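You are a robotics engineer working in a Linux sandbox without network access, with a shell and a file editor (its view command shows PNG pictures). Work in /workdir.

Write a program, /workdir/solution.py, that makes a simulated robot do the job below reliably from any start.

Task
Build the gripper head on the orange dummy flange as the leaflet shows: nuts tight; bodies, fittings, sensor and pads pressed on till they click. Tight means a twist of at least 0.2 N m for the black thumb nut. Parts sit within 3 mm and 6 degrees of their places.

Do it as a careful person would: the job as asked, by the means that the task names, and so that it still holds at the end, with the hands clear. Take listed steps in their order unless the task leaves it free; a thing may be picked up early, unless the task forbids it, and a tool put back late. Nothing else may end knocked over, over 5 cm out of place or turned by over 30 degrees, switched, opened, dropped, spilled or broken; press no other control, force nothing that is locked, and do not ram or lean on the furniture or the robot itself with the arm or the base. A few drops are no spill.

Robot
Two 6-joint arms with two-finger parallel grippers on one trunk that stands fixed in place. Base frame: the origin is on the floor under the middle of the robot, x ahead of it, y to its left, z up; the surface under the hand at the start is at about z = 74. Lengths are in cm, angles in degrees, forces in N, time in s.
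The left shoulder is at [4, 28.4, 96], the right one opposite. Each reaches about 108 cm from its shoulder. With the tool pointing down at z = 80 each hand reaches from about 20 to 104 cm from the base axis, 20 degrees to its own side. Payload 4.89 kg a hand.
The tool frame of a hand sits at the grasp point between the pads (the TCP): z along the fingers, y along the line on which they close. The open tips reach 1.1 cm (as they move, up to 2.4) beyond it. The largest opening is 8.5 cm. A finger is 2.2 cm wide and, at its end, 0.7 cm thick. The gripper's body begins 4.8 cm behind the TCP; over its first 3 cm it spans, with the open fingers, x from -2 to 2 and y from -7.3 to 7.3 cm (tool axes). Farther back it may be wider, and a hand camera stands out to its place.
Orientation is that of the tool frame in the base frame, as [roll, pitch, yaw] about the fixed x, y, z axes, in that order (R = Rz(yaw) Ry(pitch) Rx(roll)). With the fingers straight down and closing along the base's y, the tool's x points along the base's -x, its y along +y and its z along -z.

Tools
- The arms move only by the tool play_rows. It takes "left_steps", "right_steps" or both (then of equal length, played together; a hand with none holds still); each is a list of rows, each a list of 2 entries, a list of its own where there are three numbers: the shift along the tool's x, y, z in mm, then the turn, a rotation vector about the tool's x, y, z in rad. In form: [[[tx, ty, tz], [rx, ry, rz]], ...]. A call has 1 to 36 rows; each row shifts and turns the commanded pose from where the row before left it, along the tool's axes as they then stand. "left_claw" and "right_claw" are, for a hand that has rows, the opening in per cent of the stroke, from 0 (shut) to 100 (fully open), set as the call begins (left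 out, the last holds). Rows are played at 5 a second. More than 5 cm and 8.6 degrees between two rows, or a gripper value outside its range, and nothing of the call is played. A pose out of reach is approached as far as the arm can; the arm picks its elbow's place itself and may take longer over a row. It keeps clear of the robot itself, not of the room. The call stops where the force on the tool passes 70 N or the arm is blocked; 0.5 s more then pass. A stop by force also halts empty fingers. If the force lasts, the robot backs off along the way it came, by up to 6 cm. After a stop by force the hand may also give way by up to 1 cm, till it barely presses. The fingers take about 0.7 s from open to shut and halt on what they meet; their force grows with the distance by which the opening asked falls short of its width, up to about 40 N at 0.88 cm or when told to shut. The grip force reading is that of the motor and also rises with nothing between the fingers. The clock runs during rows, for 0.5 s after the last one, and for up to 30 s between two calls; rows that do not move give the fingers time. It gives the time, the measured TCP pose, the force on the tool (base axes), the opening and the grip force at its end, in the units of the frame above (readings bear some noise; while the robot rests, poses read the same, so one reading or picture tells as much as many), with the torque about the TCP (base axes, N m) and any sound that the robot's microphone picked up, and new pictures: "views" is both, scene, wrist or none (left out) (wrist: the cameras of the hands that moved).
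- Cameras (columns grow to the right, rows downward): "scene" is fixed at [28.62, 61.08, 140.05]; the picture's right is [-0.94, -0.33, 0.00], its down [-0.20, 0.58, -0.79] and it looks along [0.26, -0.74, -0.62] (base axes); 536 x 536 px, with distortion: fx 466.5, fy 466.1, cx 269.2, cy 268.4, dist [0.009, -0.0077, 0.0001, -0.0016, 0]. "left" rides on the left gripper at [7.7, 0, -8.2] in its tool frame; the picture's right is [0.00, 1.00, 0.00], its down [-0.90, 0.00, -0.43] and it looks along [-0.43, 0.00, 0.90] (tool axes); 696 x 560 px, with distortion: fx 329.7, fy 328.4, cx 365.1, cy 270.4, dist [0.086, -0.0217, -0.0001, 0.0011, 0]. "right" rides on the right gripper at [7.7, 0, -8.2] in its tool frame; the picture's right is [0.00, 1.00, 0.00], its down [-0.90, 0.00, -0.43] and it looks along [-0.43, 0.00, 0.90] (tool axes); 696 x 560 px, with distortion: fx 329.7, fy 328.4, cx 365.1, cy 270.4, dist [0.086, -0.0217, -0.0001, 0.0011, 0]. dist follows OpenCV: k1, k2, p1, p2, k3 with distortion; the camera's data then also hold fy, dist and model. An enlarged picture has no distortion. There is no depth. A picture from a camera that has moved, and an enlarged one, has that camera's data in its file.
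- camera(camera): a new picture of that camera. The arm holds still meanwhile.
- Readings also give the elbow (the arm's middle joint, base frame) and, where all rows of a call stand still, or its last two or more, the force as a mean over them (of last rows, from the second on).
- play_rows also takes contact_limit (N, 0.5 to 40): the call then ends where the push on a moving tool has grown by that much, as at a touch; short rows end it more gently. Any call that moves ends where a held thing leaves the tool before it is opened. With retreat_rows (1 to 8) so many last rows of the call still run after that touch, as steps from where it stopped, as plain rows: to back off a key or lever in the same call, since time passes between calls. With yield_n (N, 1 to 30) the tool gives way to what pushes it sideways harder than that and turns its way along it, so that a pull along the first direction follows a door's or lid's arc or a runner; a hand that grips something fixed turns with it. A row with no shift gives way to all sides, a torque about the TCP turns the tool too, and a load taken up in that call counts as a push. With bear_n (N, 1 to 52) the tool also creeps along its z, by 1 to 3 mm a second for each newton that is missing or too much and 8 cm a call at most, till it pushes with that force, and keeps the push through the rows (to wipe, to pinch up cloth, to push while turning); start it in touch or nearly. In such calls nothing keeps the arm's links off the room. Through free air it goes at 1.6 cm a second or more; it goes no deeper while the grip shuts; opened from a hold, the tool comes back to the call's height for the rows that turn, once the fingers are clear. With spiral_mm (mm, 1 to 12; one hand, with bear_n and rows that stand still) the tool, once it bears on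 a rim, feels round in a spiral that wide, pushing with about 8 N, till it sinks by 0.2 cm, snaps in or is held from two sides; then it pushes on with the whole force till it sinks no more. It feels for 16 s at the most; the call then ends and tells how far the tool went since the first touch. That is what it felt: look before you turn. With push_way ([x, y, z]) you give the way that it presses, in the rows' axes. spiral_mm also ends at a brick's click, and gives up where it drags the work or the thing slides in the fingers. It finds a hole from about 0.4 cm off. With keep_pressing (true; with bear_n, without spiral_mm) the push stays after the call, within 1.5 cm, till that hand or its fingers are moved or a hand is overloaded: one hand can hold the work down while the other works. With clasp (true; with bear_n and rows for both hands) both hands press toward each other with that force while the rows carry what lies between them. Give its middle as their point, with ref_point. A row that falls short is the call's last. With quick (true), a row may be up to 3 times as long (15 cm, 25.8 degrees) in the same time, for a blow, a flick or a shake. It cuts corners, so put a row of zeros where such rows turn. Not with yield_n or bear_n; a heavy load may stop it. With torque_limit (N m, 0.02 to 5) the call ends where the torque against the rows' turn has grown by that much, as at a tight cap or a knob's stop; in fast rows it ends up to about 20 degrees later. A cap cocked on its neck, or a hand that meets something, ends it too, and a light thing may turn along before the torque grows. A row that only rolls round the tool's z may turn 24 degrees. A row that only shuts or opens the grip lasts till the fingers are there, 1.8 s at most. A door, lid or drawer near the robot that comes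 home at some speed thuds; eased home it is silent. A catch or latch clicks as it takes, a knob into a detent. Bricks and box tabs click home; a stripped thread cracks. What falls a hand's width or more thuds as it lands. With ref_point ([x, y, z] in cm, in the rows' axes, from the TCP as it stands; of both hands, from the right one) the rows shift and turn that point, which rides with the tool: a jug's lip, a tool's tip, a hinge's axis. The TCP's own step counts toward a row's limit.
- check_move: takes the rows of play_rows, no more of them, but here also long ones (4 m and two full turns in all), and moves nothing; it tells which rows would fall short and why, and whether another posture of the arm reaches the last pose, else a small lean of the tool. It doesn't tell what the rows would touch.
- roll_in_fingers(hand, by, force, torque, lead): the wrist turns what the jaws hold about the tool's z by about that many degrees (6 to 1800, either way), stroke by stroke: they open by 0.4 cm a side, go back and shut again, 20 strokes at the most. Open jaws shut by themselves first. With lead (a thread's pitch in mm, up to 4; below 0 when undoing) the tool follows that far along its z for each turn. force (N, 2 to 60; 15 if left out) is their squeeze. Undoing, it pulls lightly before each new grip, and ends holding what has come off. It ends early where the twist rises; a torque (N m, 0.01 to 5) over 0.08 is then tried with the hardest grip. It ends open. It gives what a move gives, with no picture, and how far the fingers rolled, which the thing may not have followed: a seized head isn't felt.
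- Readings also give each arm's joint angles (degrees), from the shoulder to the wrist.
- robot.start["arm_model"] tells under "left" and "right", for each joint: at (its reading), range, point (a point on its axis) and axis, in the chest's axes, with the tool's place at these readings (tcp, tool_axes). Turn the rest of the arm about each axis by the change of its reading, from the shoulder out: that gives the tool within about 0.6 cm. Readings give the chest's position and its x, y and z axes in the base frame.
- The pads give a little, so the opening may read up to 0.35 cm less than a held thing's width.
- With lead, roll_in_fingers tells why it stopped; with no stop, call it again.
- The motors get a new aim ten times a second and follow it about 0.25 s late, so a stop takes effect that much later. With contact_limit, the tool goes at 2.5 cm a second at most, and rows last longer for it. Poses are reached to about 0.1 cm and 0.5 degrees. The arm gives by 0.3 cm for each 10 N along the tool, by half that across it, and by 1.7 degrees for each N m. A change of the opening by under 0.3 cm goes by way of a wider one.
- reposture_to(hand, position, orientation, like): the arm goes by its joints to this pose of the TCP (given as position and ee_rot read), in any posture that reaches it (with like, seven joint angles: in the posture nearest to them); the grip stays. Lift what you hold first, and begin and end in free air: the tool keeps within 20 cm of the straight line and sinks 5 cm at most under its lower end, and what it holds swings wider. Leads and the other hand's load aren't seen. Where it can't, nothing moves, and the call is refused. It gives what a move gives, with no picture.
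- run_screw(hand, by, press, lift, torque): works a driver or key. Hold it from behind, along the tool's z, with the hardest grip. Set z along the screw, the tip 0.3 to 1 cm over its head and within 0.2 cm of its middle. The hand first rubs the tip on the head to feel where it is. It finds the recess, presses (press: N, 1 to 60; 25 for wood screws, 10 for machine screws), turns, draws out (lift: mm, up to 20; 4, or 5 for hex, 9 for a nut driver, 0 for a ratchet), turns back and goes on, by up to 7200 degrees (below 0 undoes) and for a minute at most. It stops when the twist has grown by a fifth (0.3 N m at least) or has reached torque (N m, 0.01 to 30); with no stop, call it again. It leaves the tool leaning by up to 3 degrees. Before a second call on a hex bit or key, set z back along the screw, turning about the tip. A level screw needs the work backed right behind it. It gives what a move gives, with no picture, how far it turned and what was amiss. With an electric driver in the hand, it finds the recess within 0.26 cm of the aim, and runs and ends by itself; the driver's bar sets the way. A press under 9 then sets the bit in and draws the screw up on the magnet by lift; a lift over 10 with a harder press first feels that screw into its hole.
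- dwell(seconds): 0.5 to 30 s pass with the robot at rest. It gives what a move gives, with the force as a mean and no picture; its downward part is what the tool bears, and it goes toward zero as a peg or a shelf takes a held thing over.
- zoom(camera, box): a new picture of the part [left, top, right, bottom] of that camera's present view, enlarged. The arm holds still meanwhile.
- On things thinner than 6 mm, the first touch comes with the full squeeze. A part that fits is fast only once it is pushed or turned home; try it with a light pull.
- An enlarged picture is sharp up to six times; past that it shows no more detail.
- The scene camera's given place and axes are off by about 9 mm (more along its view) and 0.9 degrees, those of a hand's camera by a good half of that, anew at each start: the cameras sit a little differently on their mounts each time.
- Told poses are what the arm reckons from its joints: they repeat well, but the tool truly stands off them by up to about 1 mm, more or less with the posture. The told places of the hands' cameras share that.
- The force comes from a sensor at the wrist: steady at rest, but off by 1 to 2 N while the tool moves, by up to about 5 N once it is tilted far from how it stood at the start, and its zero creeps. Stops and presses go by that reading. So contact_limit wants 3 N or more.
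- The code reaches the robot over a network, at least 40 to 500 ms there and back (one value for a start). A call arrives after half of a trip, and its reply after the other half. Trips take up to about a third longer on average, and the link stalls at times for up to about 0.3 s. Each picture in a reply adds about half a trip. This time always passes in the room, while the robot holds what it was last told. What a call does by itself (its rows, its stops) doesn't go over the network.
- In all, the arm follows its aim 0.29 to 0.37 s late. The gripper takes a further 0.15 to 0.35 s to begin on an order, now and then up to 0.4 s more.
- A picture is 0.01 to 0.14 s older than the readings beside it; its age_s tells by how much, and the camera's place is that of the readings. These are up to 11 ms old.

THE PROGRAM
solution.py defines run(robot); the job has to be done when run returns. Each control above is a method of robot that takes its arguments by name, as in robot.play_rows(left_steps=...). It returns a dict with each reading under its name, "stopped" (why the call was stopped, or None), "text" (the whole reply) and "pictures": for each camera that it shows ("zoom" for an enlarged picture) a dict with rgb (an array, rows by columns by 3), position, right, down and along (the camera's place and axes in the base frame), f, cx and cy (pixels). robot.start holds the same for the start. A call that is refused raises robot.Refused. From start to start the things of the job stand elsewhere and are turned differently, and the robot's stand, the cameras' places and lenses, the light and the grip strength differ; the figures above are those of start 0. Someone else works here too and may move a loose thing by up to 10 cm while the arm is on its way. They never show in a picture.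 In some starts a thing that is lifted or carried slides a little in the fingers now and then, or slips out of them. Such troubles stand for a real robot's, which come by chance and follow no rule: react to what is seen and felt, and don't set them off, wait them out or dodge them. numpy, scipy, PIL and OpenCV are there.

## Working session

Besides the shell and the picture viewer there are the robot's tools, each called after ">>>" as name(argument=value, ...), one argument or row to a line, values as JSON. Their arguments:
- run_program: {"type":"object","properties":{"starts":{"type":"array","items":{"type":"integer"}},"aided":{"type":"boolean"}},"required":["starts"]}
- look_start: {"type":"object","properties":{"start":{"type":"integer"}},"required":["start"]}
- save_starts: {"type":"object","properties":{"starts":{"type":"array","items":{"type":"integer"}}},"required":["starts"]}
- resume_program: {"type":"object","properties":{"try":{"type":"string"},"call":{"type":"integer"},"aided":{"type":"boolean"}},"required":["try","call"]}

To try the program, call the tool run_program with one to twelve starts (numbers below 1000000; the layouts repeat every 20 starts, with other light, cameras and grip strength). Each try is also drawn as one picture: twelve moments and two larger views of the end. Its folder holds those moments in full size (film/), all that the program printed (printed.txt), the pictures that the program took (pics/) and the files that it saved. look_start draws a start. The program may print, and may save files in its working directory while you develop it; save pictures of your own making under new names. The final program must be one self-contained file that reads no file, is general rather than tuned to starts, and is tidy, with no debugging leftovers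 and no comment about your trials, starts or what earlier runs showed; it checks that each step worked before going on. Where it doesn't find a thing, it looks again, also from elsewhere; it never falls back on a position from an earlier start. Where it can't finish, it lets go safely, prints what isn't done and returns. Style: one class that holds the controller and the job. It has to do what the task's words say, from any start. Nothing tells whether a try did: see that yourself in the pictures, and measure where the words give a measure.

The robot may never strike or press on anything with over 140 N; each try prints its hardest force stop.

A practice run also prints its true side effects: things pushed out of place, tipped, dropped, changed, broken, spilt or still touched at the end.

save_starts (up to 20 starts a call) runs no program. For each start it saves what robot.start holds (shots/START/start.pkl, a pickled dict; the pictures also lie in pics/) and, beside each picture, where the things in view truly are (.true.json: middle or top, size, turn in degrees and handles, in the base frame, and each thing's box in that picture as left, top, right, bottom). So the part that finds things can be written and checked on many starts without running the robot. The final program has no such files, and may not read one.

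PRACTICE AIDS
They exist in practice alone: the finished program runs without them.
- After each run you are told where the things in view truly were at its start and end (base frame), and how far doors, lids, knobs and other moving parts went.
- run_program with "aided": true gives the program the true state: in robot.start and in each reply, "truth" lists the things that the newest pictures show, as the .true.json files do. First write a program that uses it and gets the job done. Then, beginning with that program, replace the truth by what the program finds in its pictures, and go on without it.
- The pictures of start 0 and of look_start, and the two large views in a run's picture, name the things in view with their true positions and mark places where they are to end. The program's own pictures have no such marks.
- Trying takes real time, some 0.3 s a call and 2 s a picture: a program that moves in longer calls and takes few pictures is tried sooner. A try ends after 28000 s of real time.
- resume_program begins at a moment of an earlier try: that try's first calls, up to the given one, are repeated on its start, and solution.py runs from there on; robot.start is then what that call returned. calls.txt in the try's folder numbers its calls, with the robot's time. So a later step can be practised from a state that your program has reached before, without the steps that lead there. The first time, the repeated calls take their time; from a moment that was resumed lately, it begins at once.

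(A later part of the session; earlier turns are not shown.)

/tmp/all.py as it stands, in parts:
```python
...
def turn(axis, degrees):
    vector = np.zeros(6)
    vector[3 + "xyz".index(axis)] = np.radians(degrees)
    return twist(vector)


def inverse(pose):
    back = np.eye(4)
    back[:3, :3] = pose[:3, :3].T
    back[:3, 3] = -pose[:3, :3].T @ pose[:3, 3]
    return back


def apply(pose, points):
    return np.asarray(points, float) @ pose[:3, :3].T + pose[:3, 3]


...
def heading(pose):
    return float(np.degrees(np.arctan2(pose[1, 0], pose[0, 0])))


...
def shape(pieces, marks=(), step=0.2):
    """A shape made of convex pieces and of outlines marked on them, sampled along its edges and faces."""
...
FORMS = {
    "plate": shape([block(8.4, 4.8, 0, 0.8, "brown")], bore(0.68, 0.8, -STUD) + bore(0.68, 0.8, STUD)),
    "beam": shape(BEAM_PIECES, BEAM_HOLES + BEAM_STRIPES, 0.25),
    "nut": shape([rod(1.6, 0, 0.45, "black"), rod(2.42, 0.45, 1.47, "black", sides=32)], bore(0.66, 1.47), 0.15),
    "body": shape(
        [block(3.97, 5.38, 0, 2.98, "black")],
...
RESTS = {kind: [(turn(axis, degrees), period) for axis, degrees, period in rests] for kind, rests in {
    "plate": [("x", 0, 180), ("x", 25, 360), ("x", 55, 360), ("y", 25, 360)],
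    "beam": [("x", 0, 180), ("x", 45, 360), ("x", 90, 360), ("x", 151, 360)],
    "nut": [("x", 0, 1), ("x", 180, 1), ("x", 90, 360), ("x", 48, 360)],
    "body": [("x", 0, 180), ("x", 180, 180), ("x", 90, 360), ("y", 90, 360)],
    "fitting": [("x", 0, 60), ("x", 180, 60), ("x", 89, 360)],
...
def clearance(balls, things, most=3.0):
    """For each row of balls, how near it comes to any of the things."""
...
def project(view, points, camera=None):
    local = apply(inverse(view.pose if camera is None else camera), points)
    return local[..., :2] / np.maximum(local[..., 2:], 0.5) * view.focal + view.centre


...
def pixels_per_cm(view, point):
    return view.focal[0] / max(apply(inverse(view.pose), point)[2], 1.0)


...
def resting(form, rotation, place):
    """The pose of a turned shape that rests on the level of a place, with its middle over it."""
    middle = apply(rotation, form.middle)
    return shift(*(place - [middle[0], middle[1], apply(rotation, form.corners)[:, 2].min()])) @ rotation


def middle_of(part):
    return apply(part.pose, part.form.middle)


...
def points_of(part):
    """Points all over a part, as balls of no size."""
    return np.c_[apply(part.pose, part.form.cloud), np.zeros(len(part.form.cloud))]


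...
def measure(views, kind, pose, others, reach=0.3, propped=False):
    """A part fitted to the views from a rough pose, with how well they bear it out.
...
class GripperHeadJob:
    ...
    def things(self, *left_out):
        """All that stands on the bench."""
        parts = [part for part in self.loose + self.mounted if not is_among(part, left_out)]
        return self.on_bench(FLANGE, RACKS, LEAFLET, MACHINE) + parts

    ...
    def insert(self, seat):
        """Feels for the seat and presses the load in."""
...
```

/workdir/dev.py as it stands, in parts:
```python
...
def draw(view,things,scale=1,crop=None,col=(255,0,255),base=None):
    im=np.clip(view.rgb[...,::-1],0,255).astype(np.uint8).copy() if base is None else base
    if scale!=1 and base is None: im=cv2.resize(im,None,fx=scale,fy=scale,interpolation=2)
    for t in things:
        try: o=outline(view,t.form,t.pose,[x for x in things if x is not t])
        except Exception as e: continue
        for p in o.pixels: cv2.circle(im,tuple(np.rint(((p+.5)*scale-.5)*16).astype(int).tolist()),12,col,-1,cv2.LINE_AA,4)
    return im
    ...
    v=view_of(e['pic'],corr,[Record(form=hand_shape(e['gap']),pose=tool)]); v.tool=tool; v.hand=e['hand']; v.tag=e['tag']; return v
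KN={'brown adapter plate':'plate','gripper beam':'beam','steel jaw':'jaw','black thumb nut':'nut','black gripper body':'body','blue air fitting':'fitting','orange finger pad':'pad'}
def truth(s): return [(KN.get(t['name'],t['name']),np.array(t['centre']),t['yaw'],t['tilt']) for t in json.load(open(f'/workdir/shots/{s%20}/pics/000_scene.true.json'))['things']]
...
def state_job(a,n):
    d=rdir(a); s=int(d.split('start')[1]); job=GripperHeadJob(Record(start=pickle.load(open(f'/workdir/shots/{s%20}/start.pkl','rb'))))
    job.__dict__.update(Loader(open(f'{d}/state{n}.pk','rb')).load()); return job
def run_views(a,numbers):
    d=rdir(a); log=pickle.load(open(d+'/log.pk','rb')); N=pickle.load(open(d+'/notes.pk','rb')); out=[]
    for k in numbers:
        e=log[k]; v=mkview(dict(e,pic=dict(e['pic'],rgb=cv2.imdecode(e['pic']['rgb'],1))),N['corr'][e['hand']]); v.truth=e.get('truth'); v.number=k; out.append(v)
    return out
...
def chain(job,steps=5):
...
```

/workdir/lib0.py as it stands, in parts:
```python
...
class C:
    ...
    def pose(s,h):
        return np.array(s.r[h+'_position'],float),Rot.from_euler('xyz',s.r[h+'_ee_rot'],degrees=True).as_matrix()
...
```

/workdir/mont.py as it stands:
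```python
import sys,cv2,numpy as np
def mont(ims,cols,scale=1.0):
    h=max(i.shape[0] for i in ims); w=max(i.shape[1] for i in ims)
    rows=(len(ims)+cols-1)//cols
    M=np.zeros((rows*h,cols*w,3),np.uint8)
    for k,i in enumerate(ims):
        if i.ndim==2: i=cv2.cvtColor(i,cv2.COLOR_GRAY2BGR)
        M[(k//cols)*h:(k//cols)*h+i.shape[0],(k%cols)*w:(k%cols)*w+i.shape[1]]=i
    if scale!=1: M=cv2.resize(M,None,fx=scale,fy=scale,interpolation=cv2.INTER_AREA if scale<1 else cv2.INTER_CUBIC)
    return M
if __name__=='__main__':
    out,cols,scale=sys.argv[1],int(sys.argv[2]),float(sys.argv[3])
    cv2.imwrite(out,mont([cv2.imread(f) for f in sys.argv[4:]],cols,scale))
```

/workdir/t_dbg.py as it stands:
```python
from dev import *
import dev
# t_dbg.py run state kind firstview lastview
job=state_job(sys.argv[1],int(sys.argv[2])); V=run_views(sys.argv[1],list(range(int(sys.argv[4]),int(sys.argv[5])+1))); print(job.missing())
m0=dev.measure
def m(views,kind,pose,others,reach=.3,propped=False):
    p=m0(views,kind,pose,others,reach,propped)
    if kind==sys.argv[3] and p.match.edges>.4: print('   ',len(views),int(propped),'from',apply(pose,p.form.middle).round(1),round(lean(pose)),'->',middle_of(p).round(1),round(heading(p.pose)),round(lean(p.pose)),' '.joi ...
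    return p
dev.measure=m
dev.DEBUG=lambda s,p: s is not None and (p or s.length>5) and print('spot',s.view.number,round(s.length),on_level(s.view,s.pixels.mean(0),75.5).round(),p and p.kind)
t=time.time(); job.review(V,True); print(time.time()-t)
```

View /workdir/v/a.png

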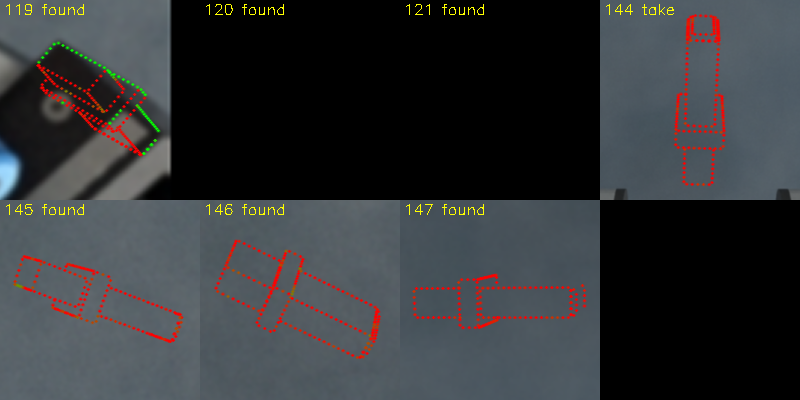

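View /workdir/v/b.png

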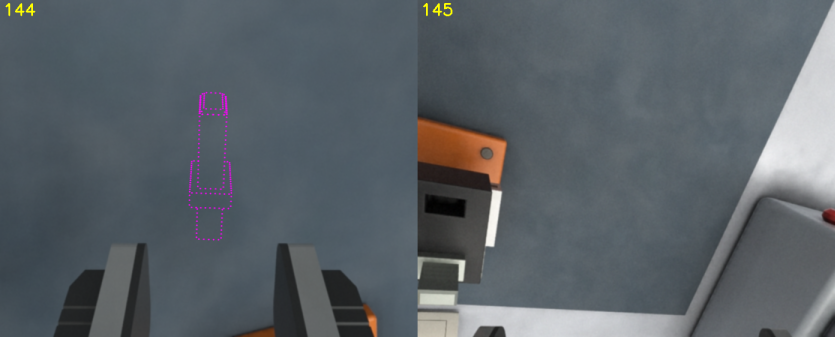

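```bash
cd /workdir && cat > /tmp/q.py <<'E'
import sys; sys.path.insert(0,'/workdir')
from dev import *
V=run_views('019_136',range(145,176)); job=state_job('019_136',664)
c=None
for v in V:
    for t in v.truth or []:
        if t['name']=='steel jaw' and t['centre'][2]<77: c=np.array(t['centre']); print(v.number,t['centre'],t['tilt'],t['yaw'])
if c is None: c=apply(job.bench,[10.9,-7,.5])
ims=[]
for v in V:
    p=project(v,c); h,w=v.rgb.shape[:2]
    if 0<p[0]<w and 0<p[1]<h:
        r=5*pixels_per_cm(v,c); k=110/r; M=np.array([[k,0,110-k*p[0]],[0,k,110-k*p[1]]]); im=cv2.warpAffine(np.clip(v.rgb[...,::-1],0,255).astype(np.uint8),M,(220,220),flags=2); cv2.putText(im,str(v.number),(3,14),0,.5,(0,255,255),1); ims.append(im)
cv2.imwrite('v/a.png',mont(ims,5,1))
E
python /tmp/q.py
```

```text
145 [97.9, -19.1, 75.2] 94 29.0
146 [97.9, -19.1, 75.2] 94 29.0
147 [97.9, -19.1, 75.2] 94 29.0
148 [97.9, -19.1, 75.2] 94 29.0
149 [97.9, -19.1, 75.2] 94 29.0
150 [97.9, -19.1, 75.2] 94 29.0
151 [97.9, -19.1, 75.2] 94 29.0
152 [97.9, -19.1, 75.2] 94 29.0
153 [97.9, -19.1, 75.2] 94 29.0
154 [97.9, -19.1, 75.2] 94 29.0
155 [97.9, -19.1, 75.2] 94 29.0
156 [97.9, -19.1, 75.2] 94 29.0
157 [97.9, -19.1, 75.2] 94 29.0
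158 [97.9, -19.1, 75.2] 94 29.0
159 [97.9, -19.1, 75.2] 94 29.0
160 [97.9, -19.1, 75.2] 94 29.0
161 [97.9, -19.1, 75.2] 94 29.0
162 [97.9, -19.1, 75.2] 94 29.0
163 [97.9, -19.1, 75.2] 94 29.0
164 [97.9, -19.1, 75.2] 94 29.0
165 [97.9, -19.1, 75.2] 94 29.0
166 [97.9, -19.1, 75.2] 94 29.0
167 [97.9, -19.1, 75.2] 94 29.0
168 [97.9, -19.1, 75.2] 94 29.0
169 [97.9, -19.1, 75.2] 94 29.0
170 [97.9, -19.1, 75.2] 94 29.0
171 [97.9, -19.1, 75.2] 94 29.0
172 [97.9, -19.1, 75.2] 94 29.0
173 [97.9, -19.1, 75.2] 94 29.0
174 [97.9, -19.1, 75.2] 94 29.0
175 [97.9, -19.1, 75.2] 94 29.0
```

View /workdir/v/a.png

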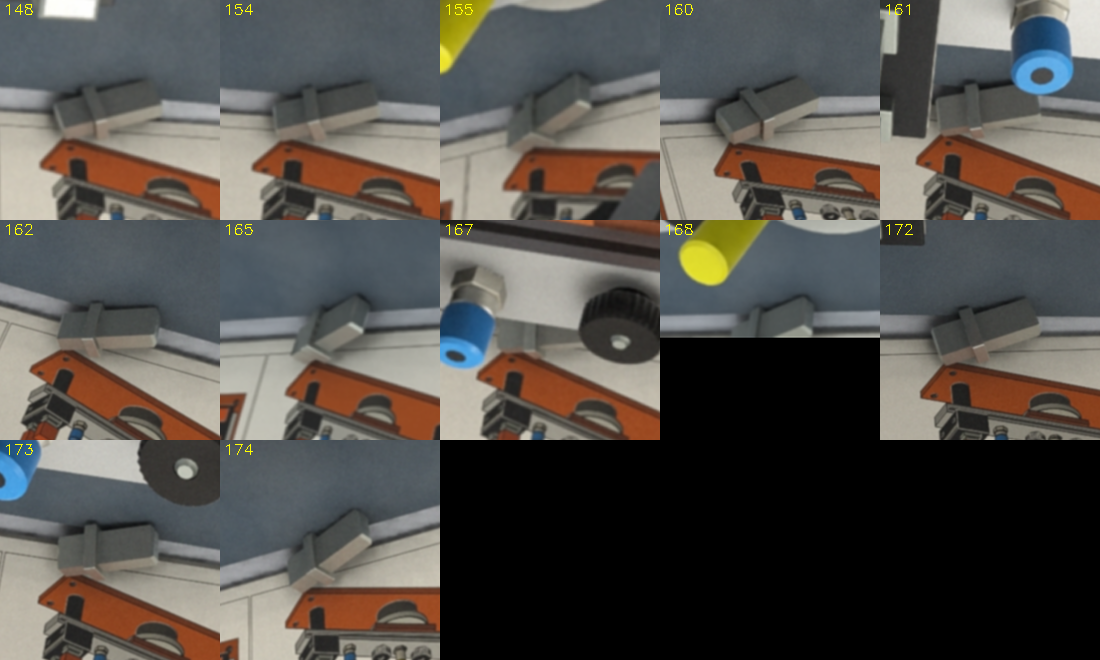

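```bash
cd /workdir && export OMP_NUM_THREADS=1; python t_dbg.py 019_136 664 jaw 160 162 2>&1 | tail -30; cat src/20_models.py
```

```text
['jaw']
spot 162 10 [[ 86. -21.  76.]] None
spot 162 9 [[ 92. -25.  76.]] None
spot 161 6 [[ 89. -19.  76.]] None
    1 0 from [ 90.6 -25.5  75.2] 97 -> [ 90.5 -25.5  75.2] 93 97 ed 0.48 ex 0.10 le 12.45 co 0.16 me -3.42 False False
    1 0 from [ 90.2 -25.5  74.8] 96 -> [ 90.2 -25.4  74.8] 179 97 ed 0.42 ex 0.00 le 16.47 co 0.18 me -4.76 False False
    1 0 from [ 86.8 -25.5  75.7] 96 -> [ 86.9 -25.5  75.7] -178 95 ed 0.53 ex 0.00 le 10.85 co 0.00 me -2.54 False False
    1 0 from [ 87.4 -25.6  76.1] 97 -> [ 87.3 -25.6  76.1] -176 96 ed 0.62 ex 0.85 le 9.06 co 0.60 me -0.30 False False
    3 1 from [ 87.3 -25.6  76.1] 96 -> [ 87.3 -25.7  76.5] -93 90 ed 0.42 ex 0.89 le 17.11 co 0.24 me -3.34 False False
    1 0 from [ 90.1 -25.6  75.7] 96 -> [ 90.1 -25.5  75.7] 1 96 ed 0.46 ex 0.08 le 15.35 co 0.26 me -6.36 False False
    1 0 from [ 87.4 -25.7  76.1] 97 -> [ 87.3 -25.6  76.2] -1 96 ed 0.70 ex 0.81 le 8.02 co 0.72 me 0.12 False False
    1 0 from [ 89.4 -26.9  81.4] 96 -> [ 89.4 -26.9  81.4] -1 95 ed 0.44 ex 0.18 le 14.73 co 0.42 me -5.87 False False
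    1 0 from [ 88.  -28.2  81.4] 96 -> [ 88.  -28.3  81.5] 92 95 ed 0.52 ex 0.12 le 24.12 co 0.22 me -6.23 False False
spot 160 10 [[ 87. -25.  76.]] None
    1 0 from [ 85.1 -14.1  77.4] 0 -> [ 84.9 -14.2  77.4] 91 1 ed 0.45 ex 0.00 le 9.29 co 0.25 me -2.62 False False
    1 0 from [ 84.5 -13.7  81. ] 0 -> [ 84.5 -14.   81. ] 92 1 ed 0.46 ex 0.58 le 14.72 co 0.51 me -3.32 False False
    1 0 from [ 85.  -13.8  78.8] 97 -> [ 85.  -14.2  78.8] -96 97 ed 0.45 ex 0.17 le 8.64 co 0.11 me -4.08 False False
    1 0 from [ 85.  -14.3  78.8] 97 -> [ 85.  -14.2  78.8] 99 97 ed 0.45 ex 0.12 le 7.39 co 0.17 me -4.10 False False
12.791776895523071


# ---------------------------------------------------------------------------------- the bench and parts
# The bench frame lies on the mat under the flange's middle: x away from the robot, y along the flange.
# A part's frame lies in the middle of its underside, with z up as it is mounted.

MAT_LEVEL = 74.2
MAT_THICKNESS = 0.2
MAT = (-25.3, 10.68, -41.97, 38.48)
TABLE = (-26.94, 32.78, -42.9, 100.0)
STUD, STUD_TOP, POST, PORT, SLOT = 2.8, 8.37, 12.2, 7.4, 1.6
DISC_TOP, PLATE_TOP, BEAM_TOP = 4.5, 5.32, 6.72
NUT_LEAD = 0.17  # a little more than the thread's pitch, so that the nut is pushed on lightly
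BOTH = (-1, 1)


def region(x0, x1, y0, y1, z0, z1):
    return block(x1 - x0, y1 - y0, z0, z1, None, (x0 + x1) / 2, (y0 + y1) / 2)


def pin(diameter, z0, z1, tip, x=0.0, y=0.0):
    return [rod(diameter, z0, z1 - 0.13, "steel", x, y, 12), rod(diameter, z1 - 0.13, z1, "steel", x, y, 12, tip)]


def bore(diameter, height, x=0.0):
    """The two mouths of a hole that goes right through."""
    return [circle(diameter, height, x), circle(diameter, 0, x)[::-1]]


FLANGE = shape(
    [block(7.97, 30.94, 0, 0.87, "orange"), rod(5.24, 0.87, 3.61, "black", sides=28),
     rod(7.79, 3.61, DISC_TOP, "steel", sides=48)]
    + [rod(2.14, 0.87, 5.27, "black", y=side * POST) for side in BOTH]
    + [piece for side in BOTH for piece in pin(0.6, DISC_TOP, STUD_TOP, 0.4, y=side * STUD)],
    [circle(0.87, 1.0, a * 2.9, b * 14.3, 12) for a in BOTH for b in BOTH], 0.3)
RACKS = shape(
    [block(3.2, 14, 0, 1.5, None, -6, -27.5), block(3.6, 17, 0, 1.5, None, 3, -27.5)],
    [circle(0.9, 1.5, -6, -27.5 + 5 * k) for k in (-1, 0, 1)]
    + [rectangle(0.95, 1.74, 1.5, 3, -27.5 + 4.5 * k) for k in (-1.5, -0.5, 0.5, 1.5)], 0.4)
LEAFLET = shape([solid(rectangle(17, 42, 0, 20.25, -7), rectangle(0.3, 42, 25.5, 28.5, -7), None),
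                 region(11.75, 31.1, -28, 14, -0.2, 0)], step=0.6)
LEAFLET_RANGE = shape([solid(rectangle(20, 54, 0, 20.7, -6), rectangle(2, 54, 25.5, 28.5, -6), None)], step=60)
MACHINE = shape([region(-5.7, 20.5, 39.9, 70, -0.2, 13), region(-7, -5.7, 41.6, 54, 4.5, 9),
                 region(-1.4, 19, 41.6, 62.5, 13, 23), region(0.6, 19, 41.6, 48, 23, 38)], step=3)
WALL = shape([region(-120, 120, -80, -48, -74, 150)], step=60)
TABLE_TOP = shape([region(*TABLE, -8, -MAT_THICKNESS), region(*MAT, -MAT_THICKNESS, 0)], step=0.5)

BEAM_PIECES = [block(30, 3.62, 0, 1.38, "steel")] + [
    piece for side in BOTH for off in (-1.1, 1.1) for piece in pin(0.5, 1.38, 2.29, 0.3, side * POST + off)]
BEAM_HOLES = [mouth for x in (-PORT, -STUD, 0, STUD, PORT) for mouth in bore(0.67 if abs(x) == STUD else 0.79, 1.38, x)]
BEAM_STRIPES = [apply(turn("z", yaw) @ turn("x", 90), rectangle(29.6, 0.39, 1.83, y=0.69)) for yaw in (0, 180)]
PLAIN_BEAM = shape(BEAM_PIECES, BEAM_HOLES, 0.25)  # for fine measuring, which the stripes' close lines would mislead

FORMS = {
    "plate": shape([block(8.4, 4.8, 0, 0.8, "brown")], bore(0.68, 0.8, -STUD) + bore(0.68, 0.8, STUD)),
    "beam": shape(BEAM_PIECES, BEAM_HOLES + BEAM_STRIPES, 0.25),
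    "nut": shape([rod(1.6, 0, 0.45, "black"), rod(2.42, 0.45, 1.47, "black", sides=32)], bore(0.66, 1.47), 0.15),
    "body": shape(
        [block(3.97, 5.38, 0, 2.98, "black")],
        [rectangle(1.74, 0.93, 2.98, 0, side * SLOT) for side in BOTH] + [circle(0.58, 0, 1.1 * side)[::-1] for side in BOTH]
        + [apply(turn("z", yaw) @ turn("y", 90), mark) for yaw in (0, 180)
           for mark in (rectangle(0.62, 5.04, 2, -2.31), circle(0.6, 2, -1, -1.7, 12), circle(0.6, 2, -1, 1.7, 12))], 0.17),
    "fitting": shape(
        [rod(0.8, 0, 1, "steel", sides=16), rod(1.73, 1, 1.58, "steel", sides=6), rod(1.39, 1.58, 2.36, "steel"),
         rod(1.58, 2.36, 3.63, "blue"), rod(1.58, 3.63, 3.76, "blue", tip=1.35)], [circle(0.62, 3.76, sides=12)], 0.15),
    "sensor": shape(
        [rod(0.8, 0, 1, "steel", sides=16), rod(1.84, 1, 1.27, "steel", sides=6), rod(1.19, 1.27, 3.01, "steel"),
         rod(1.32, 3.01, 6.02, "yellow"), rod(1.32, 6.02, 6.12, "yellow", tip=1.12)], step=0.15),
    "jaw": shape(
        [block(1.6, 0.8, 0, 1.38, "steel"), block(2.19, 1.29, 1.38, 1.9, "steel"), block(1.6, 0.8, 1.9, 4.41, "steel"),
         solid(rectangle(1.6, 0.8, 4.41), rectangle(1.37, 0.57, 4.54), "steel")], step=0.15),
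    "pad": shape(
        [solid(rectangle(2.16, 1.36, 0), rectangle(2.3, 1.5, 0.07), "orange"), block(2.3, 1.5, 0.07, 2.11, "orange"),
         solid(rectangle(2.3, 1.5, 2.11), rectangle(2.16, 1.36, 2.18), "orange")], [rectangle(1.7, 0.9, 0)[::-1]], 0.15),
}

BEAM_OVER = shift(z=1.38) @ turn("x", 180)
PAD_TUMBLES = [shift(z=1.09) @ turn("y", 90 * quarter) @ shift(z=-1.09) for quarter in range(4)]
HEXAGONAL = ("fitting", "sensor")
BROAD = [FLANGE, RACKS, FORMS["plate"], FORMS["beam"], PLAIN_BEAM, FORMS["body"]]

# How each kind can rest or lean, upright first, and after how many degrees round the vertical it then looks the same.
RESTS = {kind: [(turn(axis, degrees), period) for axis, degrees, period in rests] for kind, rests in {
    "plate": [("x", 0, 180), ("x", 25, 360), ("x", 55, 360), ("y", 25, 360)],
    "beam": [("x", 0, 180), ("x", 45, 360), ("x", 90, 360), ("x", 151, 360)],
    "nut": [("x", 0, 1), ("x", 180, 1), ("x", 90, 360), ("x", 48, 360)],
    "body": [("x", 0, 180), ("x", 180, 180), ("x", 90, 360), ("y", 90, 360)],
    "fitting": [("x", 0, 60), ("x", 180, 60), ("x", 89, 360)],
    "sensor": [("x", 0, 60), ("x", 91.5, 360)],
    "jaw": [("x", 0, 180), ("x", 95.7, 360), ("y", 96.8, 360)],
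    "pad": [("x", 0, 180), ("x", 180, 180), ("x", 90, 360), ("y", 90, 360)],
}.items()}


# ------------------------------------------------------------------------------------ the hand and arm

STROKE = 8.5
TOOL_DOWN = turn("y", 180)
CAMERA_MOUNT = shift(7.67, 0, -8.1) @ turn("z", 90) @ turn("x", -25.5)
STAND = shape([region(-30, 17, -56, 56, 0, 80)], step=60)


def tip_reach(gap):
    """How far the finger tips stand beyond the TCP at an opening; the fingers swing on links."""
    return float(np.sqrt(5.75 ** 2 - (gap / 2 - 0.57) ** 2) - 3.3)


def hand_shape(gap):
    """The hand as its own camera sees it, a little larger than it is."""
    tip, pieces = tip_reach(gap), [block(5, 15, -12, -5.8)]
    for side in BOTH:
        inner = gap / 2 - 0.06
        pieces += [solid(rectangle(2.5, 2.0, tip - 4, 0, side * (inner + 1.0)),
                         rectangle(2.5, 1.1, tip + 0.15, 0, side * (inner + 0.55)), None),
                   block(4.2, 4.2, -9, tip - 3.7, y=side * (inner + 1.8))]
    return shape(pieces, step=5)


def hand_balls(gap):
    """The hand as balls (x, y, z, radius) in the tool frame; the pads are points on their faces."""
    tip, half = tip_reach(gap), gap / 2
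    finger = [(x, half + y, tip - z, 0) for x in np.linspace(-1.1, 1.1, 5) for y in (0, 0.75)
              for z in (0, 0.5, 1.1, 1.8, 2.7, 3.6)]
    finger += [(x, half + y, tip - z, 0.6) for x in (-0.4, 0.4) for y, z in ((0.65, 2.2), (0.8, 3.2))]
    finger += [(x, half + y, tip - z, 0.75) for x in (-1.25, 0, 1.25) for y, z in ((0.8, 4.5), (1.7, 4.7), (2.5, 5.1))]
    finger += [(x, half / 2 + 1, tip / 2 - 6.1, 1) for x in (-1, 1)]
    finger += [(0, half / 2 + 4.2, tip - 7.3, 1.4), (0, 5.8, 1.8 * tip - 10.7, 1.4), (0, 2.5, -8.6, 2.5)]
    body = [(0, 0, -10.3, 4.1), (0, 0, -13.5, 4.4), (0, 0, -17, 4.4), (0, 0, -21, 4.4), (0, 0, -26.2, 4.4),
            (8.3, 0, -9.4, 2.4), (5.5, 0, -11, 1.6)]
    return np.vstack([finger, np.array(finger) * [1, -1, 1, 1], body])


def arm_of(start, hand):
    """The lengths of an arm, from the robot's model of it."""
    model = start["arm_model"][hand]
    points = np.array(model["point"]) @ np.array(start["chest axes"]) + start["chest position"]
    across = np.array(model["axis"][1]) @ np.array(start["chest axes"])
    offsets = (points - points[0]) @ across
    flat = points - offsets[:, None] * across
    tcp = np.array(model["tcp"]) @ np.array(start["chest axes"]) + start["chest position"]
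    pointing = np.array(model["tool_axes"])[2] @ np.array(start["chest axes"])
    length = abs((tcp - points[5]) @ pointing)
    return Record(base=points[0], upper=np.linalg.norm(flat[3] - flat[0]), fore=np.linalg.norm(flat[4] - flat[3]),
                  shoulder=offsets[1], offset=offsets[5], hand=length,
                  wrist=np.linalg.norm(tcp - length * pointing - points[5]))


def postures(arm, tools):
    """For a stack of tool poses: whether the arm reaches them, its links as balls, and the wrist's angles."""
    pointing = tools[:, :3, 2]
    centre = tools[:, :3, 3] - arm.hand * pointing
    offset = centre - arm.base
    radius = np.maximum(np.hypot(offset[:, 0], offset[:, 1]), 20)
    swing = np.arctan2(offset[:, 1], offset[:, 0]) - np.arcsin(arm.offset / radius)
    ahead = np.c_[np.cos(swing), np.sin(swing), 0 * swing]
    across = np.cross(UP, ahead)
    link = unit(np.cross(pointing, across))
    wrist = centre - arm.wrist * link - arm.offset * across
    out, up = np.einsum("ij,ij->i", wrist - arm.base, ahead), wrist[:, 2] - arm.base[2]
    cosine = (out ** 2 + up ** 2 - arm.upper ** 2 - arm.fore ** 2) / (2 * arm.upper * arm.fore)
    bend = np.arccos(np.clip(cosine, -1, 1))
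    rise = np.arctan2(up, out) + np.arctan2(arm.fore * np.sin(bend), arm.upper + arm.fore * np.cos(bend))
    elbow = arm.base + arm.upper * (np.cos(rise)[:, None] * ahead + np.sin(rise)[:, None] * UP)
    spin = np.degrees(np.arctan2(-np.einsum("ij,ij->i", tools[:, :3, 1], link),
                                 -np.einsum("ij,ij->i", tools[:, :3, 0], link)))
    reached = ((bend > np.radians(16)) & (bend < np.radians(153)) & (np.abs(spin) < 168) & (out > 8)
               & (np.abs(np.einsum("ij,ij->i", pointing, across)) < 0.88) & (rise < np.radians(175)))
    inward = np.sign(arm.offset) * across
    links = [(elbow + (wrist - elbow) * t, 4.0) for t in np.linspace(0, 1, 9)]
    links += [(wrist + k * inward, 4.2) for k in (-2, 3, 8, 12.5)]
    links += [(centre - k * link, 4.2) for k in (0, 4, 8, 12)]
    links += [(elbow + k * inward, 5.8) for k in (2, 8, 14)]
    links += [(arm.base + arm.shoulder * across + (elbow - arm.base) * t, 5.5) for t in np.linspace(0, 0.9, 7)]
    links += [(arm.base + 0 * elbow + k * UP, 6.5) for k in (-12, -6, 1)]
    balls = np.stack([np.c_[place, np.full(len(tools), size)] for place, size in links], axis=1)
    return Record(reached=reached, balls=balls, spin=spin, swing=np.degrees(swing), bend=np.degrees(bend))


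def carried(tools, balls):
    """Balls given in the tool frame, placed at each of the tool poses."""
    centres = balls[:, :3] @ tools[:, :3, :3].transpose(0, 2, 1) + tools[:, None, :3, 3]
    return np.concatenate([centres, np.broadcast_to(balls[:, 3:], centres.shape[:2] + (1,))], axis=2)


def balls_apart(some, others):
    """For each row, the least gap between two sets of balls."""
    centres = np.linalg.norm(some[:, :, None, :3] - others[:, None, :, :3], axis=3)
    return (centres - some[:, :, None, 3] - others[:, None, :, 3]).min(axis=(1, 2))


def clearance(balls, things, most=3.0):
    """For each row of balls, how near it comes to any of the things."""
    flat = balls.reshape(-1, 4)
    free = np.full(len(flat), float(most))
    x, y, z, radius = np.ascontiguousarray(flat.T)
    reach = radius + most
    for thing in things:
        corners = apply(thing.pose, thing.form.corners)
        low, high = corners.min(0), corners.max(0)
        near = np.flatnonzero((z - reach < high[2]) & (y + reach > low[1]) & (y - reach < high[1]))
        near = near[(x[near] + reach[near] > low[0]) & (x[near] - reach[near] < high[0])]
        for chunk in np.array_split(near, 1 + len(near) // 20000) if len(near) else ():
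            gaps = outside(thing.form, apply(inverse(thing.pose), flat[chunk, :3])) - radius[chunk]
            free[chunk] = np.minimum(free[chunk], gaps)
    return free.reshape(balls.shape[:-1]).min(axis=-1)


def tool_pose(position, yaw=0.0, tilt=(0.0, 0.0)):
    """The tool pointing down, turned by yaw and then tilted by a level rotation vector."""
    return twist([*position, *np.radians(tilt), 0]) @ turn("z", yaw) @ TOOL_DOWN


def drawn_back(tools, length):
    """Tool poses moved back along their fingers."""
    return tools @ shift(z=-length)


def raised(tools, length):
    """Tool poses moved up as steeply as they can go along their finger pads."""
    moved = tools.copy()
    moved[..., :3, 3] += length * unit(UP - tools[..., :3, 1] * tools[..., 2:3, 1])
    return moved


def tool_numbers(arm, tool):
    """Position, yaw and tilt of a tool pose; the yaw counts whole turns as the wrist does."""
    axis = np.cross(-UP, tool[:3, 2])
    tilt = unit(axis)[:2] * np.arccos(np.clip(-tool[2, 2], -1, 1))
    yaw = heading(inverse(twist([0, 0, 0, *tilt, 0])) @ tool @ TOOL_DOWN)
    posture = postures(arm, tool[None])
    yaw += 360 * round((posture.swing[0] + posture.spin[0] - yaw) / 360)
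    return np.r_[tool[:3, 3], yaw, np.degrees(tilt)]


def sweep(start, end, step=1.5, degrees=5.0):
    """The tool poses on the way between two sets of tool numbers, the first left out."""
    way = end - start
    count = int(np.ceil(max(np.linalg.norm(way[:3]) / step, np.linalg.norm(way[3:]) / degrees, 1)))
    return np.array([tool_pose(q[:3], q[3], q[4:]) for q in start + way * np.arange(1, count + 1)[:, None] / count])
```

```bash
cd /workdir && export OMP_NUM_THREADS=1; cat > /tmp/q.py <<'E'
import sys; sys.path.insert(0,'/workdir')
from dev import *
V=run_views('019_136',[160,161,162,148,154,172]); job=state_job('019_136',664)
print(apply(inverse(job.bench),job.leaflet.pose[:3,3]),heading(job.leaflet.pose),heading(job.bench))
c=np.array([97.9,-19.1,74.2]); best=None
for rot,_ in RESTS['jaw'][1:]:
  for yaw in range(0,360,15):
    p=measure(V[:3],'jaw',resting(FORMS['jaw'],turn('z',yaw)@rot,c),job.things(),propped=True)
    if not best or p.match.merit>best.match.merit: best=p
print(vars(best.match),best.sure,middle_of(best),clearance(points_of(best),job.things()))
ims=[]
for v in V:
    im=draw(v,[job.leaflet,best]); p=project(v,c); r=7*pixels_per_cm(v,c); k=170/r; M=np.array([[k,0,170-k*p[0]],[0,k,170-k*p[1]]]); ims.append(cv2.warpAffine(im,M,(340,340),flags=2))
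cv2.imwrite('v/a.png',mont(ims,3,1))
job.loose.append(best); chain(job)
E
python /tmp/q.py; cat src/30_vision.py
```

```text
[-0.078 -0.13   0.246] 0.8952997782632399 0.02529584364893099
{'edges': np.float64(0.7436113581964358), 'explained': np.float64(0.9217111392462557), 'length': np.float64(70.85350441859187), 'colours': np.float32(0.9929518), 'merit': np.float64(25.82625838435503)} True [ 97.876 -19.181  75.165] 0.1268900553121881
     push (279, array([ 97.7, -25. ,  77.6]), array([ 97.7, -19.2,  77.6]), 15) 3s


# ------------------------------------------------------------------------------------------- pictures

def told_camera(picture):
    left, _, right = np.linalg.svd(np.c_[picture["right"], picture["down"], picture["along"]])
    pose = shift(*picture["position"])
    pose[:3, :3] = left @ right
    return pose


def view_of(picture, correction, screens=()):
    """A picture as a pinhole view.  The screens are the things in front of it that ride with the camera."""
    focal = np.array([picture["f"], picture.get("fy", picture["f"])], float)
    centre = np.array([picture["cx"], picture["cy"]], float)
    rgb = np.ascontiguousarray(picture["rgb"])
    valid = np.full(rgb.shape[:2], 255, np.uint8)
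    if picture.get("dist") is not None:
        lens = np.array([[focal[0], 0, centre[0]], [0, focal[1], centre[1]], [0, 0, 1]])
        rgb, valid = (cv2.undistort(image, lens, np.asarray(picture["dist"], float)) for image in (rgb, valid))
    valid = cv2.erode(valid, np.ones((9, 9), np.uint8), borderValue=0) == 255
    smooth = cv2.GaussianBlur(rgb.astype(np.float32), (0, 0), 0.9)
    told = told_camera(picture)
    field = edge_field(smooth) * valid[..., None]
    return Record(rgb=smooth, field=field, sharp=np.linalg.norm(cv2.GaussianBlur(field, (0, 0), 1), axis=2) > 0.4,
                  valid=valid, focal=focal, centre=centre, told=told, pose=told @ correction, screens=list(screens))


def project(view, points, camera=None):
    local = apply(inverse(view.pose if camera is None else camera), points)
    return local[..., :2] / np.maximum(local[..., 2:], 0.5) * view.focal + view.centre


def on_level(view, pixels, z):
    """Where the rays through the pixels meet the height z."""
    flat = (np.atleast_2d(pixels) - view.centre) / view.focal
    rays = np.c_[flat, np.ones(len(flat))] @ view.pose[:3, :3].T
    eye = view.pose[:3, 3]
    return eye + rays * ((z - eye[2]) / np.minimum(rays[:, 2:], -0.05))


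def in_picture(view, pixels):
    rows, columns = view.valid.shape
    spots = np.rint(np.clip(pixels, 0, [columns - 1, rows - 1])).astype(int)
    return view.valid[spots[..., 1], spots[..., 0]]


def sample(image, pixels):
    return cv2.remap(image, pixels.astype(np.float32), None, cv2.INTER_LINEAR, borderMode=cv2.BORDER_REPLICATE)


def pixels_per_cm(view, point):
    return view.focal[0] / max(apply(inverse(view.pose), point)[2], 1.0)


def unhidden(view, points, others):
    """Which points are neither behind one of the other things nor behind the fingers."""
    eye, clear = view.pose[:3, 3], np.ones(len(points), bool)
    rays = unit(points - eye)
    for other in itertools.chain(others, view.screens):
        offset = apply(other.pose, other.form.middle) - eye
        near = clear & (offset @ offset - (rays @ offset) ** 2 < other.form.radius ** 2)
        if near.any():
            back = inverse(other.pose)
            clear[near] = ~hidden_by(other.form, apply(back, points[near]), apply(back, eye))
    return clear


def outline(view, form, pose, others=()):
    """The edge samples of a shape that the view shows: indices, pixels and unit normals in the picture."""
    index = np.flatnonzero(in_picture(view, project(view, apply(pose, form.points))))
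    if len(index):
        eye = apply(inverse(pose), view.pose[:3, 3])
        sight = unit(eye - form.points[index])
        one, other, along = (np.einsum("ij,ij->i", sight, way[index]) for way in (form.one, form.other, form.along))
        index = index[np.where(form.crease[index], np.maximum(one, other) > 0.12, one * other < 0) & (abs(along) < 0.97)]
        index = index[~hidden_by(form, form.points[index], eye)]
        index = index[unhidden(view, apply(pose, form.points[index]), others)]
    pixels = project(view, apply(pose, form.points[index]))
    tangents = (project(view, apply(pose, form.points[index] + 0.01 * form.along[index])) - pixels) * 100
    return Record(index=index, pixels=pixels, normals=unit(tangents[:, ::-1] * [1, -1]),
                  lengths=np.linalg.norm(tangents, axis=1) * form.length[index])


def nearest_edges(view, line, reach):
    """For each sample of an outline: the way along its normal to the best edge in reach, and how clear it is."""
    span = int(np.ceil(reach)) + 2
    steps = np.arange(-span, span + 1)
    spots = line.pixels[:, None] + steps[:, None] * line.normals[:, None]
    side = (line.normals[:, ::-1] * [1, -1])[:, None]
    before, middle, after = (sample(view.rgb, spots + k * side) for k in (-1.5, 0, 1.5))
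    profile = (before + middle + after) / 3
    across = np.linalg.norm(profile[:, 2:] - profile[:, :-2], axis=2) / 2
    lengthwise = np.linalg.norm(after - before, axis=2)[:, 1:-1] / 3
    clearness = np.maximum(across - 1.3 * lengthwise, 0)
    clearness = clearness ** 2 / (clearness ** 2 + 9)
    inner = across[:, 1:-1]
    peaks = (inner >= across[:, :-2]) & (inner > across[:, 2:])
    merit = peaks * clearness[:, 1:-1] * inner ** 0.3 * np.exp(-(steps[2:-2] / reach) ** 2)
    rows, best = np.arange(len(merit)), merit.argmax(axis=1)
    low, top, high = (across[rows, best + k] for k in range(3))
    fine = np.clip(0.5 * (high - low) / np.maximum(2 * top - low - high, 1e-6), -0.5, 0.5)
    return steps[2:-2][best] + fine, clearness[rows, best + 1] * peaks[rows, best]


def edge_field(rgb):
    """Two numbers a pixel: a vector that is about 1 long on a sharp edge and turns twice as fast as the edge."""
    gx, gy = (cv2.Sobel(rgb, -1, *order, ksize=1, scale=0.5) for order in ((1, 0), (0, 1)))
    field = cv2.GaussianBlur(np.dstack([(gx * gx - gy * gy).sum(axis=2), (2 * gx * gy).sum(axis=2)]), (0, 0), 0.8)
    slope = np.sqrt(np.linalg.norm(field, axis=2))
    ridge = cv2.morphologyEx(slope, cv2.MORPH_TOPHAT, np.ones((7, 7), np.uint8))
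    return field * ((ridge / (slope + 0.01)) ** 2 / (cv2.dilate(ridge, np.ones((3, 3), np.uint8)) ** 2 + 7))[..., None]


def doubled(normals):
    x, y = normals.T
    return np.c_[x * x - y * y, 2 * x * y]


def best_shift(field, line, reach):
    """The shift, within reach, that lays most of an outline on edges, and the length that then lies on them."""
    reach = np.broadcast_to(np.ceil(reach).astype(int), 2)
    spots = np.rint(line.pixels).astype(int)
    low, size = spots.min(axis=0), np.ptp(spots, axis=0) + 1
    stamp = np.zeros((size[1], size[0], 2), np.float32)
    np.add.at(stamp, tuple((spots - low).T[::-1]), doubled(line.normals) * line.lengths[:, None])
    window = cv2.warpAffine(field, np.c_[np.eye(2), reach - low], tuple((size + 2 * reach).tolist()))
    _, length, _, corner = cv2.minMaxLoc(cv2.matchTemplate(window, stamp, cv2.TM_CCORR))
    return corner - reach, length


def edge_equations(view, form, pose, reach, others):
    """How a shape's edges miss those in a view, and how that changes as each edge point moves in the room.

    With a long reach the outline is matched as a whole, with a short one sample by sample."""
    line = outline(view, form, pose, others)
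    if len(line.index) < 8:
        return None
    points = apply(pose, form.points[line.index])
    scale = pixels_per_cm(view, points.mean(axis=0))
    if reach > 0.65:
        misses, trust = line.normals @ best_shift(view.field, line, reach * scale)[0], 0.3
    else:
        pixels = float(np.clip(reach * scale, 2.5, 45))
        misses, clearness = nearest_edges(view, line, pixels)
        trust = clearness / (1 + (3 * misses / pixels) ** 2)
    local = apply(inverse(view.pose), points)
    slope = line.normals * view.focal / local[:, 2:]
    slope = np.c_[slope, -np.einsum("ij,ij->i", slope, local[:, :2]) / local[:, 2]] @ view.pose[:3, :3].T
    noise = 0.7 + 0.015 * scale
    weights = trust / noise ** 2 * np.minimum(line.lengths / scale / 0.5, 1)
    return Record(points=points, slope=slope, misses=misses, weights=weights)


def leverage(equations, frame):
    """How the misses change with a twist of the edge points about a frame."""
    slope = equations.slope @ frame[:3, :3]
    return np.c_[slope, np.cross(apply(inverse(frame), equations.points), slope)]


def stiffness(spread):
    return 1 / np.r_[spread[:3], np.radians(spread[3:])] ** 2


def fit(views, form, pose, spread, reaches, others=(), frame=None):
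    """Moves a shape onto its edges in the views.  The spread says how far it may be off, in the frame's axes."""
    if frame is None:
        frame = shift(*apply(pose, form.middle))
    local, offset = inverse(frame) @ pose, np.zeros(6)
    for reach in reaches:
        matrix, pull = np.diag(stiffness(spread)), -stiffness(spread) * offset
        for view in views:
            equations = edge_equations(view, form, pose, reach, others)
            if equations:
                lever = leverage(equations, frame)
                matrix += lever.T @ (lever * equations.weights[:, None])
                pull += lever.T @ (equations.weights * equations.misses)
        offset += np.linalg.solve(matrix, pull)
        pose = frame @ twist(offset) @ local
    return pose


def calibrate(views, bench, correction):
    """Finds both the bench and how a camera truly sits on its hand, from views of the flange."""
    prior = np.r_[stiffness([3, 3, 0.15, 0.3, 0.3, 5]), stiffness([0.6, 0.6, 0.6, 0.8, 0.8, 0.8])]
    start, offset = moved_to(bench, [*bench[:2, 3], MAT_LEVEL]), np.r_[np.zeros(6), untwist(correction)]
    for reach in (4, 2, 0.6, 0.6, 0.5, 0.4, 0.3, 0.3, 0.2, 0.15, 0.1, 0.1, 0.1):
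        matrix, pull = np.diag(prior), -prior * offset
        for view in views:
            view.pose = view.told @ correction
            equations = edge_equations(view, FLANGE, bench, reach, ())
            if equations:
                lever = np.c_[leverage(equations, bench), -leverage(equations, view.pose)]
                matrix += lever.T @ (lever * equations.weights[:, None])
                pull += lever.T @ (equations.weights * equations.misses)
        offset += np.linalg.solve(matrix, pull)
        bench, correction = start @ twist(offset[:6]), twist(offset[6:])
    for view in views:
        view.pose = view.told @ correction
    return bench, correction


def tint(rgb, colour):
    """How well pixels agree with a colour name, from 0 to 1, whatever the light."""
    red, green, blue = np.moveaxis(np.log(rgb + 12), -1, 0)
    signs = {"orange": np.minimum((red - green - 0.14) / 0.1, (red - blue - 0.32) / 0.15),
             "blue": (blue - red - 0.5) / 0.2,
             "yellow": np.minimum((green - blue - 0.25) / 0.15, (green - red + 0.25) / 0.1)}
    signs["brown"] = signs["orange"]
    return np.clip(signs[colour] if colour in signs else 1 - np.max(list(signs.values()), axis=0), 0, 1)


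def silhouette(view, things, margin):
    """The pixels that the things cover, widened by so many pixels."""
    mask = np.zeros(view.valid.shape, np.uint8)
    for thing in things:
        for piece in thing.form.pieces:
            corners = apply(inverse(view.pose) @ thing.pose, np.vstack([piece.foot, piece.top]))
            ahead, behind = corners[corners[:, 2] > 1][:, None], corners[corners[:, 2] <= 1]
            cuts = ahead + (behind - ahead) * (ahead[..., 2:] - 1) / (ahead - behind)[..., 2:]
            if len(ahead):
                pixels = project(view, np.vstack([ahead[:, 0], cuts.reshape(-1, 3)]), np.eye(4))
                cv2.fillConvexPoly(mask, cv2.convexHull(np.rint(pixels).astype(np.int32)), 1)
    return cv2.dilate(mask, cv2.getStructuringElement(cv2.MORPH_ELLIPSE, (2 * int(margin) + 1,) * 2)) > 0


def alongside(points, directions, line, across, beyond):
    """Which points of edges, with their doubled directions, run beside which samples of an outline."""
    offsets = points[:, None] - line.pixels
    x, y = line.normals.T
    return ((np.abs(offsets[..., 0] * x + offsets[..., 1] * y) < across)
            & (np.abs(offsets[..., 0] * y - offsets[..., 1] * x) < line.lengths / 2 + beyond)
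            & (directions @ doubled(line.normals).T > 0.6))


def explained_edges(view, thing, line, slack, others):
    """How many pixels of sharp edge the view shows on a thing, and how many of them its outline explains."""
    points = np.argwhere(silhouette(view, [thing], slack + 1) & view.sharp)[:, ::-1]
    stride = 1 + len(points) // 400
    points = points[::stride]
    points = points[unhidden(view, on_level(view, points, apply(thing.pose, thing.form.middle)[2]), others)]
    close = alongside(points, unit(view.field[points[:, 1], points[:, 0]]), line, slack + 1, 2.0)
    return stride * len(points) / 2.5, stride * close.any(axis=1).sum() / 2.5


def skin_tints(view, form, pose, others):
    """For each colour of a shape, how well the pixels on it agree with that colour."""
    eye = apply(inverse(pose), view.pose[:3, 3])
    index = np.flatnonzero(np.einsum("ij,ij->i", unit(eye - form.skin), form.skin_normals) > 0.25)
    points = apply(pose, form.skin[index])
    pixels = project(view, points)
    seen = ~hidden_by(form, form.skin[index], eye) & in_picture(view, pixels) & unhidden(view, points, others)
    for colour in set(form.skin_colours[index[seen]]):
        chosen = seen & (form.skin_colours[index] == colour)
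        yield colour, tint(sample(view.rgb, pixels[None, chosen])[0], colour)


def agreement(views, form, pose, others=(), play=0.0):
    """How well the views bear out a shape, which may be off by the play in each of them.

    Gives the share of its edges that is seen, the share of the edges seen on it that it explains, the share of
    its colours, the length of edge that is in view, and a merit that weighs all the evidence."""
    sums, tints = np.zeros(4), {}
    for view in views:
        here = fit([view], form, pose, [play, play, 1e-3, 0.01, 0.01, 0.3], (2 * play, play), others) if play else pose
        line = outline(view, form, here, others)
        if len(line.index) < 8:
            continue
        scale = pixels_per_cm(view, apply(here, form.points[line.index]).mean(axis=0))
        slack = 1.0 + 0.025 * scale
        misses, clearness = nearest_edges(view, line, 1.5 * slack)
        merged = alongside(line.pixels, doubled(line.normals), line, 3.0, 0.0) | np.eye(len(misses), dtype=bool)
        lengths = line.lengths / merged.sum(axis=1)
        found = lengths @ (merged * np.sqrt(clearness) * np.exp(-(misses / slack) ** 4)).max(axis=1)
        thing = Record(form=form, pose=here)
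        sums += np.array([found, lengths.sum(), *explained_edges(view, thing, line, slack, others)]) / scale
        for colour, values in skin_tints(view, form, here, others):
            tints.setdefault(colour, []).extend(values)
    found, expected, seen, explained = sums
    telling = set(form.skin_colours) - {"steel", "black"} or tints
    return Record(edges=found / max(expected, 2.0), explained=explained / max(seen, 2.0), length=expected,
                  colours=min((np.mean(tints.get(colour, 0.0)) for colour in telling), default=0.0),
                  merit=explained - 0.5 * (expected - found) - (seen - explained))


def ground_grid(frame, limits, cell, z):
    xs, ys = np.arange(limits[0], limits[1], cell), np.arange(limits[2], limits[3], cell)
    return apply(frame, np.stack(np.meshgrid(xs, ys, [z], indexing="ij"), axis=-1)[:, :, 0])


def best_rectangle(evidence, cell, length, width, yaws):
    """The cell and yaw at which a rectangle holds the most evidence and its rim the least, with that merit."""
    half = int(np.hypot(length, width) / 2 / cell) + 4
    x, y = np.mgrid[-half:half + 1, -half:half + 1] * cell
    best = (-np.inf, None, None)
    for yaw in yaws:
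        cos, sin = np.cos(np.radians(yaw)), np.sin(np.radians(yaw))
        beyond = np.maximum(np.abs(x * cos + y * sin) - length / 2, np.abs(y * cos - x * sin) - width / 2)
        inside = np.clip(0.5 - beyond / cell, 0, 1)
        rim = np.clip(3 - beyond / cell, 0, 1) - inside
        merits = cv2.filter2D(evidence.astype(np.float32), -1, inside / inside.sum() - 0.7 * rim / rim.sum(),
                              borderType=cv2.BORDER_CONSTANT)
        if merits.max() > best[0]:
            best = (float(merits.max()), np.unravel_index(merits.argmax(), merits.shape), yaw)
    return best


def find_flange(views):
    """The rough bench frame, from the view that shows the flange's orange base best; None if none shows it."""
    grid = ground_grid(np.eye(4), (15, 120, -70, 70), 0.5, MAT_LEVEL + 0.9)
    found = []
    for view in views:
        pixels = project(view, grid)
        orange = tint(sample(view.rgb, pixels), "orange") * in_picture(view, pixels)
        merit, cell, yaw = best_rectangle(orange, 0.5, 8, 31, range(-45, 46, 3))
        if merit > 0.25:
            guess = shift(*grid[cell][:2], MAT_LEVEL) @ turn("z", yaw)
            for slide in (0, -1.5, 1.5, -3, 3):
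                pose = fit([view], FLANGE, guess @ shift(y=slide), [3, 3, 0.5, 0.5, 0.5, 5], (1.5, 1, 1, 0.6, 0.4, 0.3))
                match = agreement([view], FLANGE, pose)
                found.append((match.length * match.edges ** 2, match.edges, pose))
    _, edges, pose = max(found, key=lambda entry: entry[0], default=(0, 0, None))
    return shift(*pose[:2, 3], MAT_LEVEL) @ turn("z", heading(pose)) if edges > 0.5 else None


def edge_length(views, form, pose, others):
    """How much of a shape's outline lies on sharp edges, summed over the views."""
    total = 0.0
    for view in views:
        line = outline(view, form, pose, others)
        if len(line.index):
            near = sample(view.field, line.pixels + np.arange(-2, 3)[:, None, None] * line.normals)
            total += (near * doubled(line.normals)).sum(axis=2).max(axis=0) @ form.length[line.index]
    return total


def find_leaflet(views, bench, last=None):
    """The leaflet, which stands somewhere behind the flange or, if it has been found before, near that place."""
    def offsets(xs, ys, yaws):
        return [shift(x, y) @ turn("z", yaw) for x, y, yaw in itertools.product(xs, ys, yaws)]

    if last:
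        pose, rounds = last.pose, [offsets(np.arange(0, 3, 0.7), [0], range(-6, 7, 2))]
    else:
        pose, rounds = bench, [offsets((-0.5, 0, 0.6), [0], [0]), offsets([0], np.arange(-8, 8, 0.6), [0]),
                               offsets((-0.5, 0, 0.5), [0], (-1.5, 0, 1.5))]
    others = [Record(form=FLANGE, pose=bench)]
    for some in rounds:
        poses = [fit(views, LEAFLET, pose @ offset, [1, 1, 0.02, 0.1, 0.1, 2], (0.5, 0.3, 0.2), others) for offset in some]
        pose = max(poses, key=lambda tried: edge_length(views, LEAFLET, tried, others))
    return Record(form=LEAFLET, pose=pose)
```

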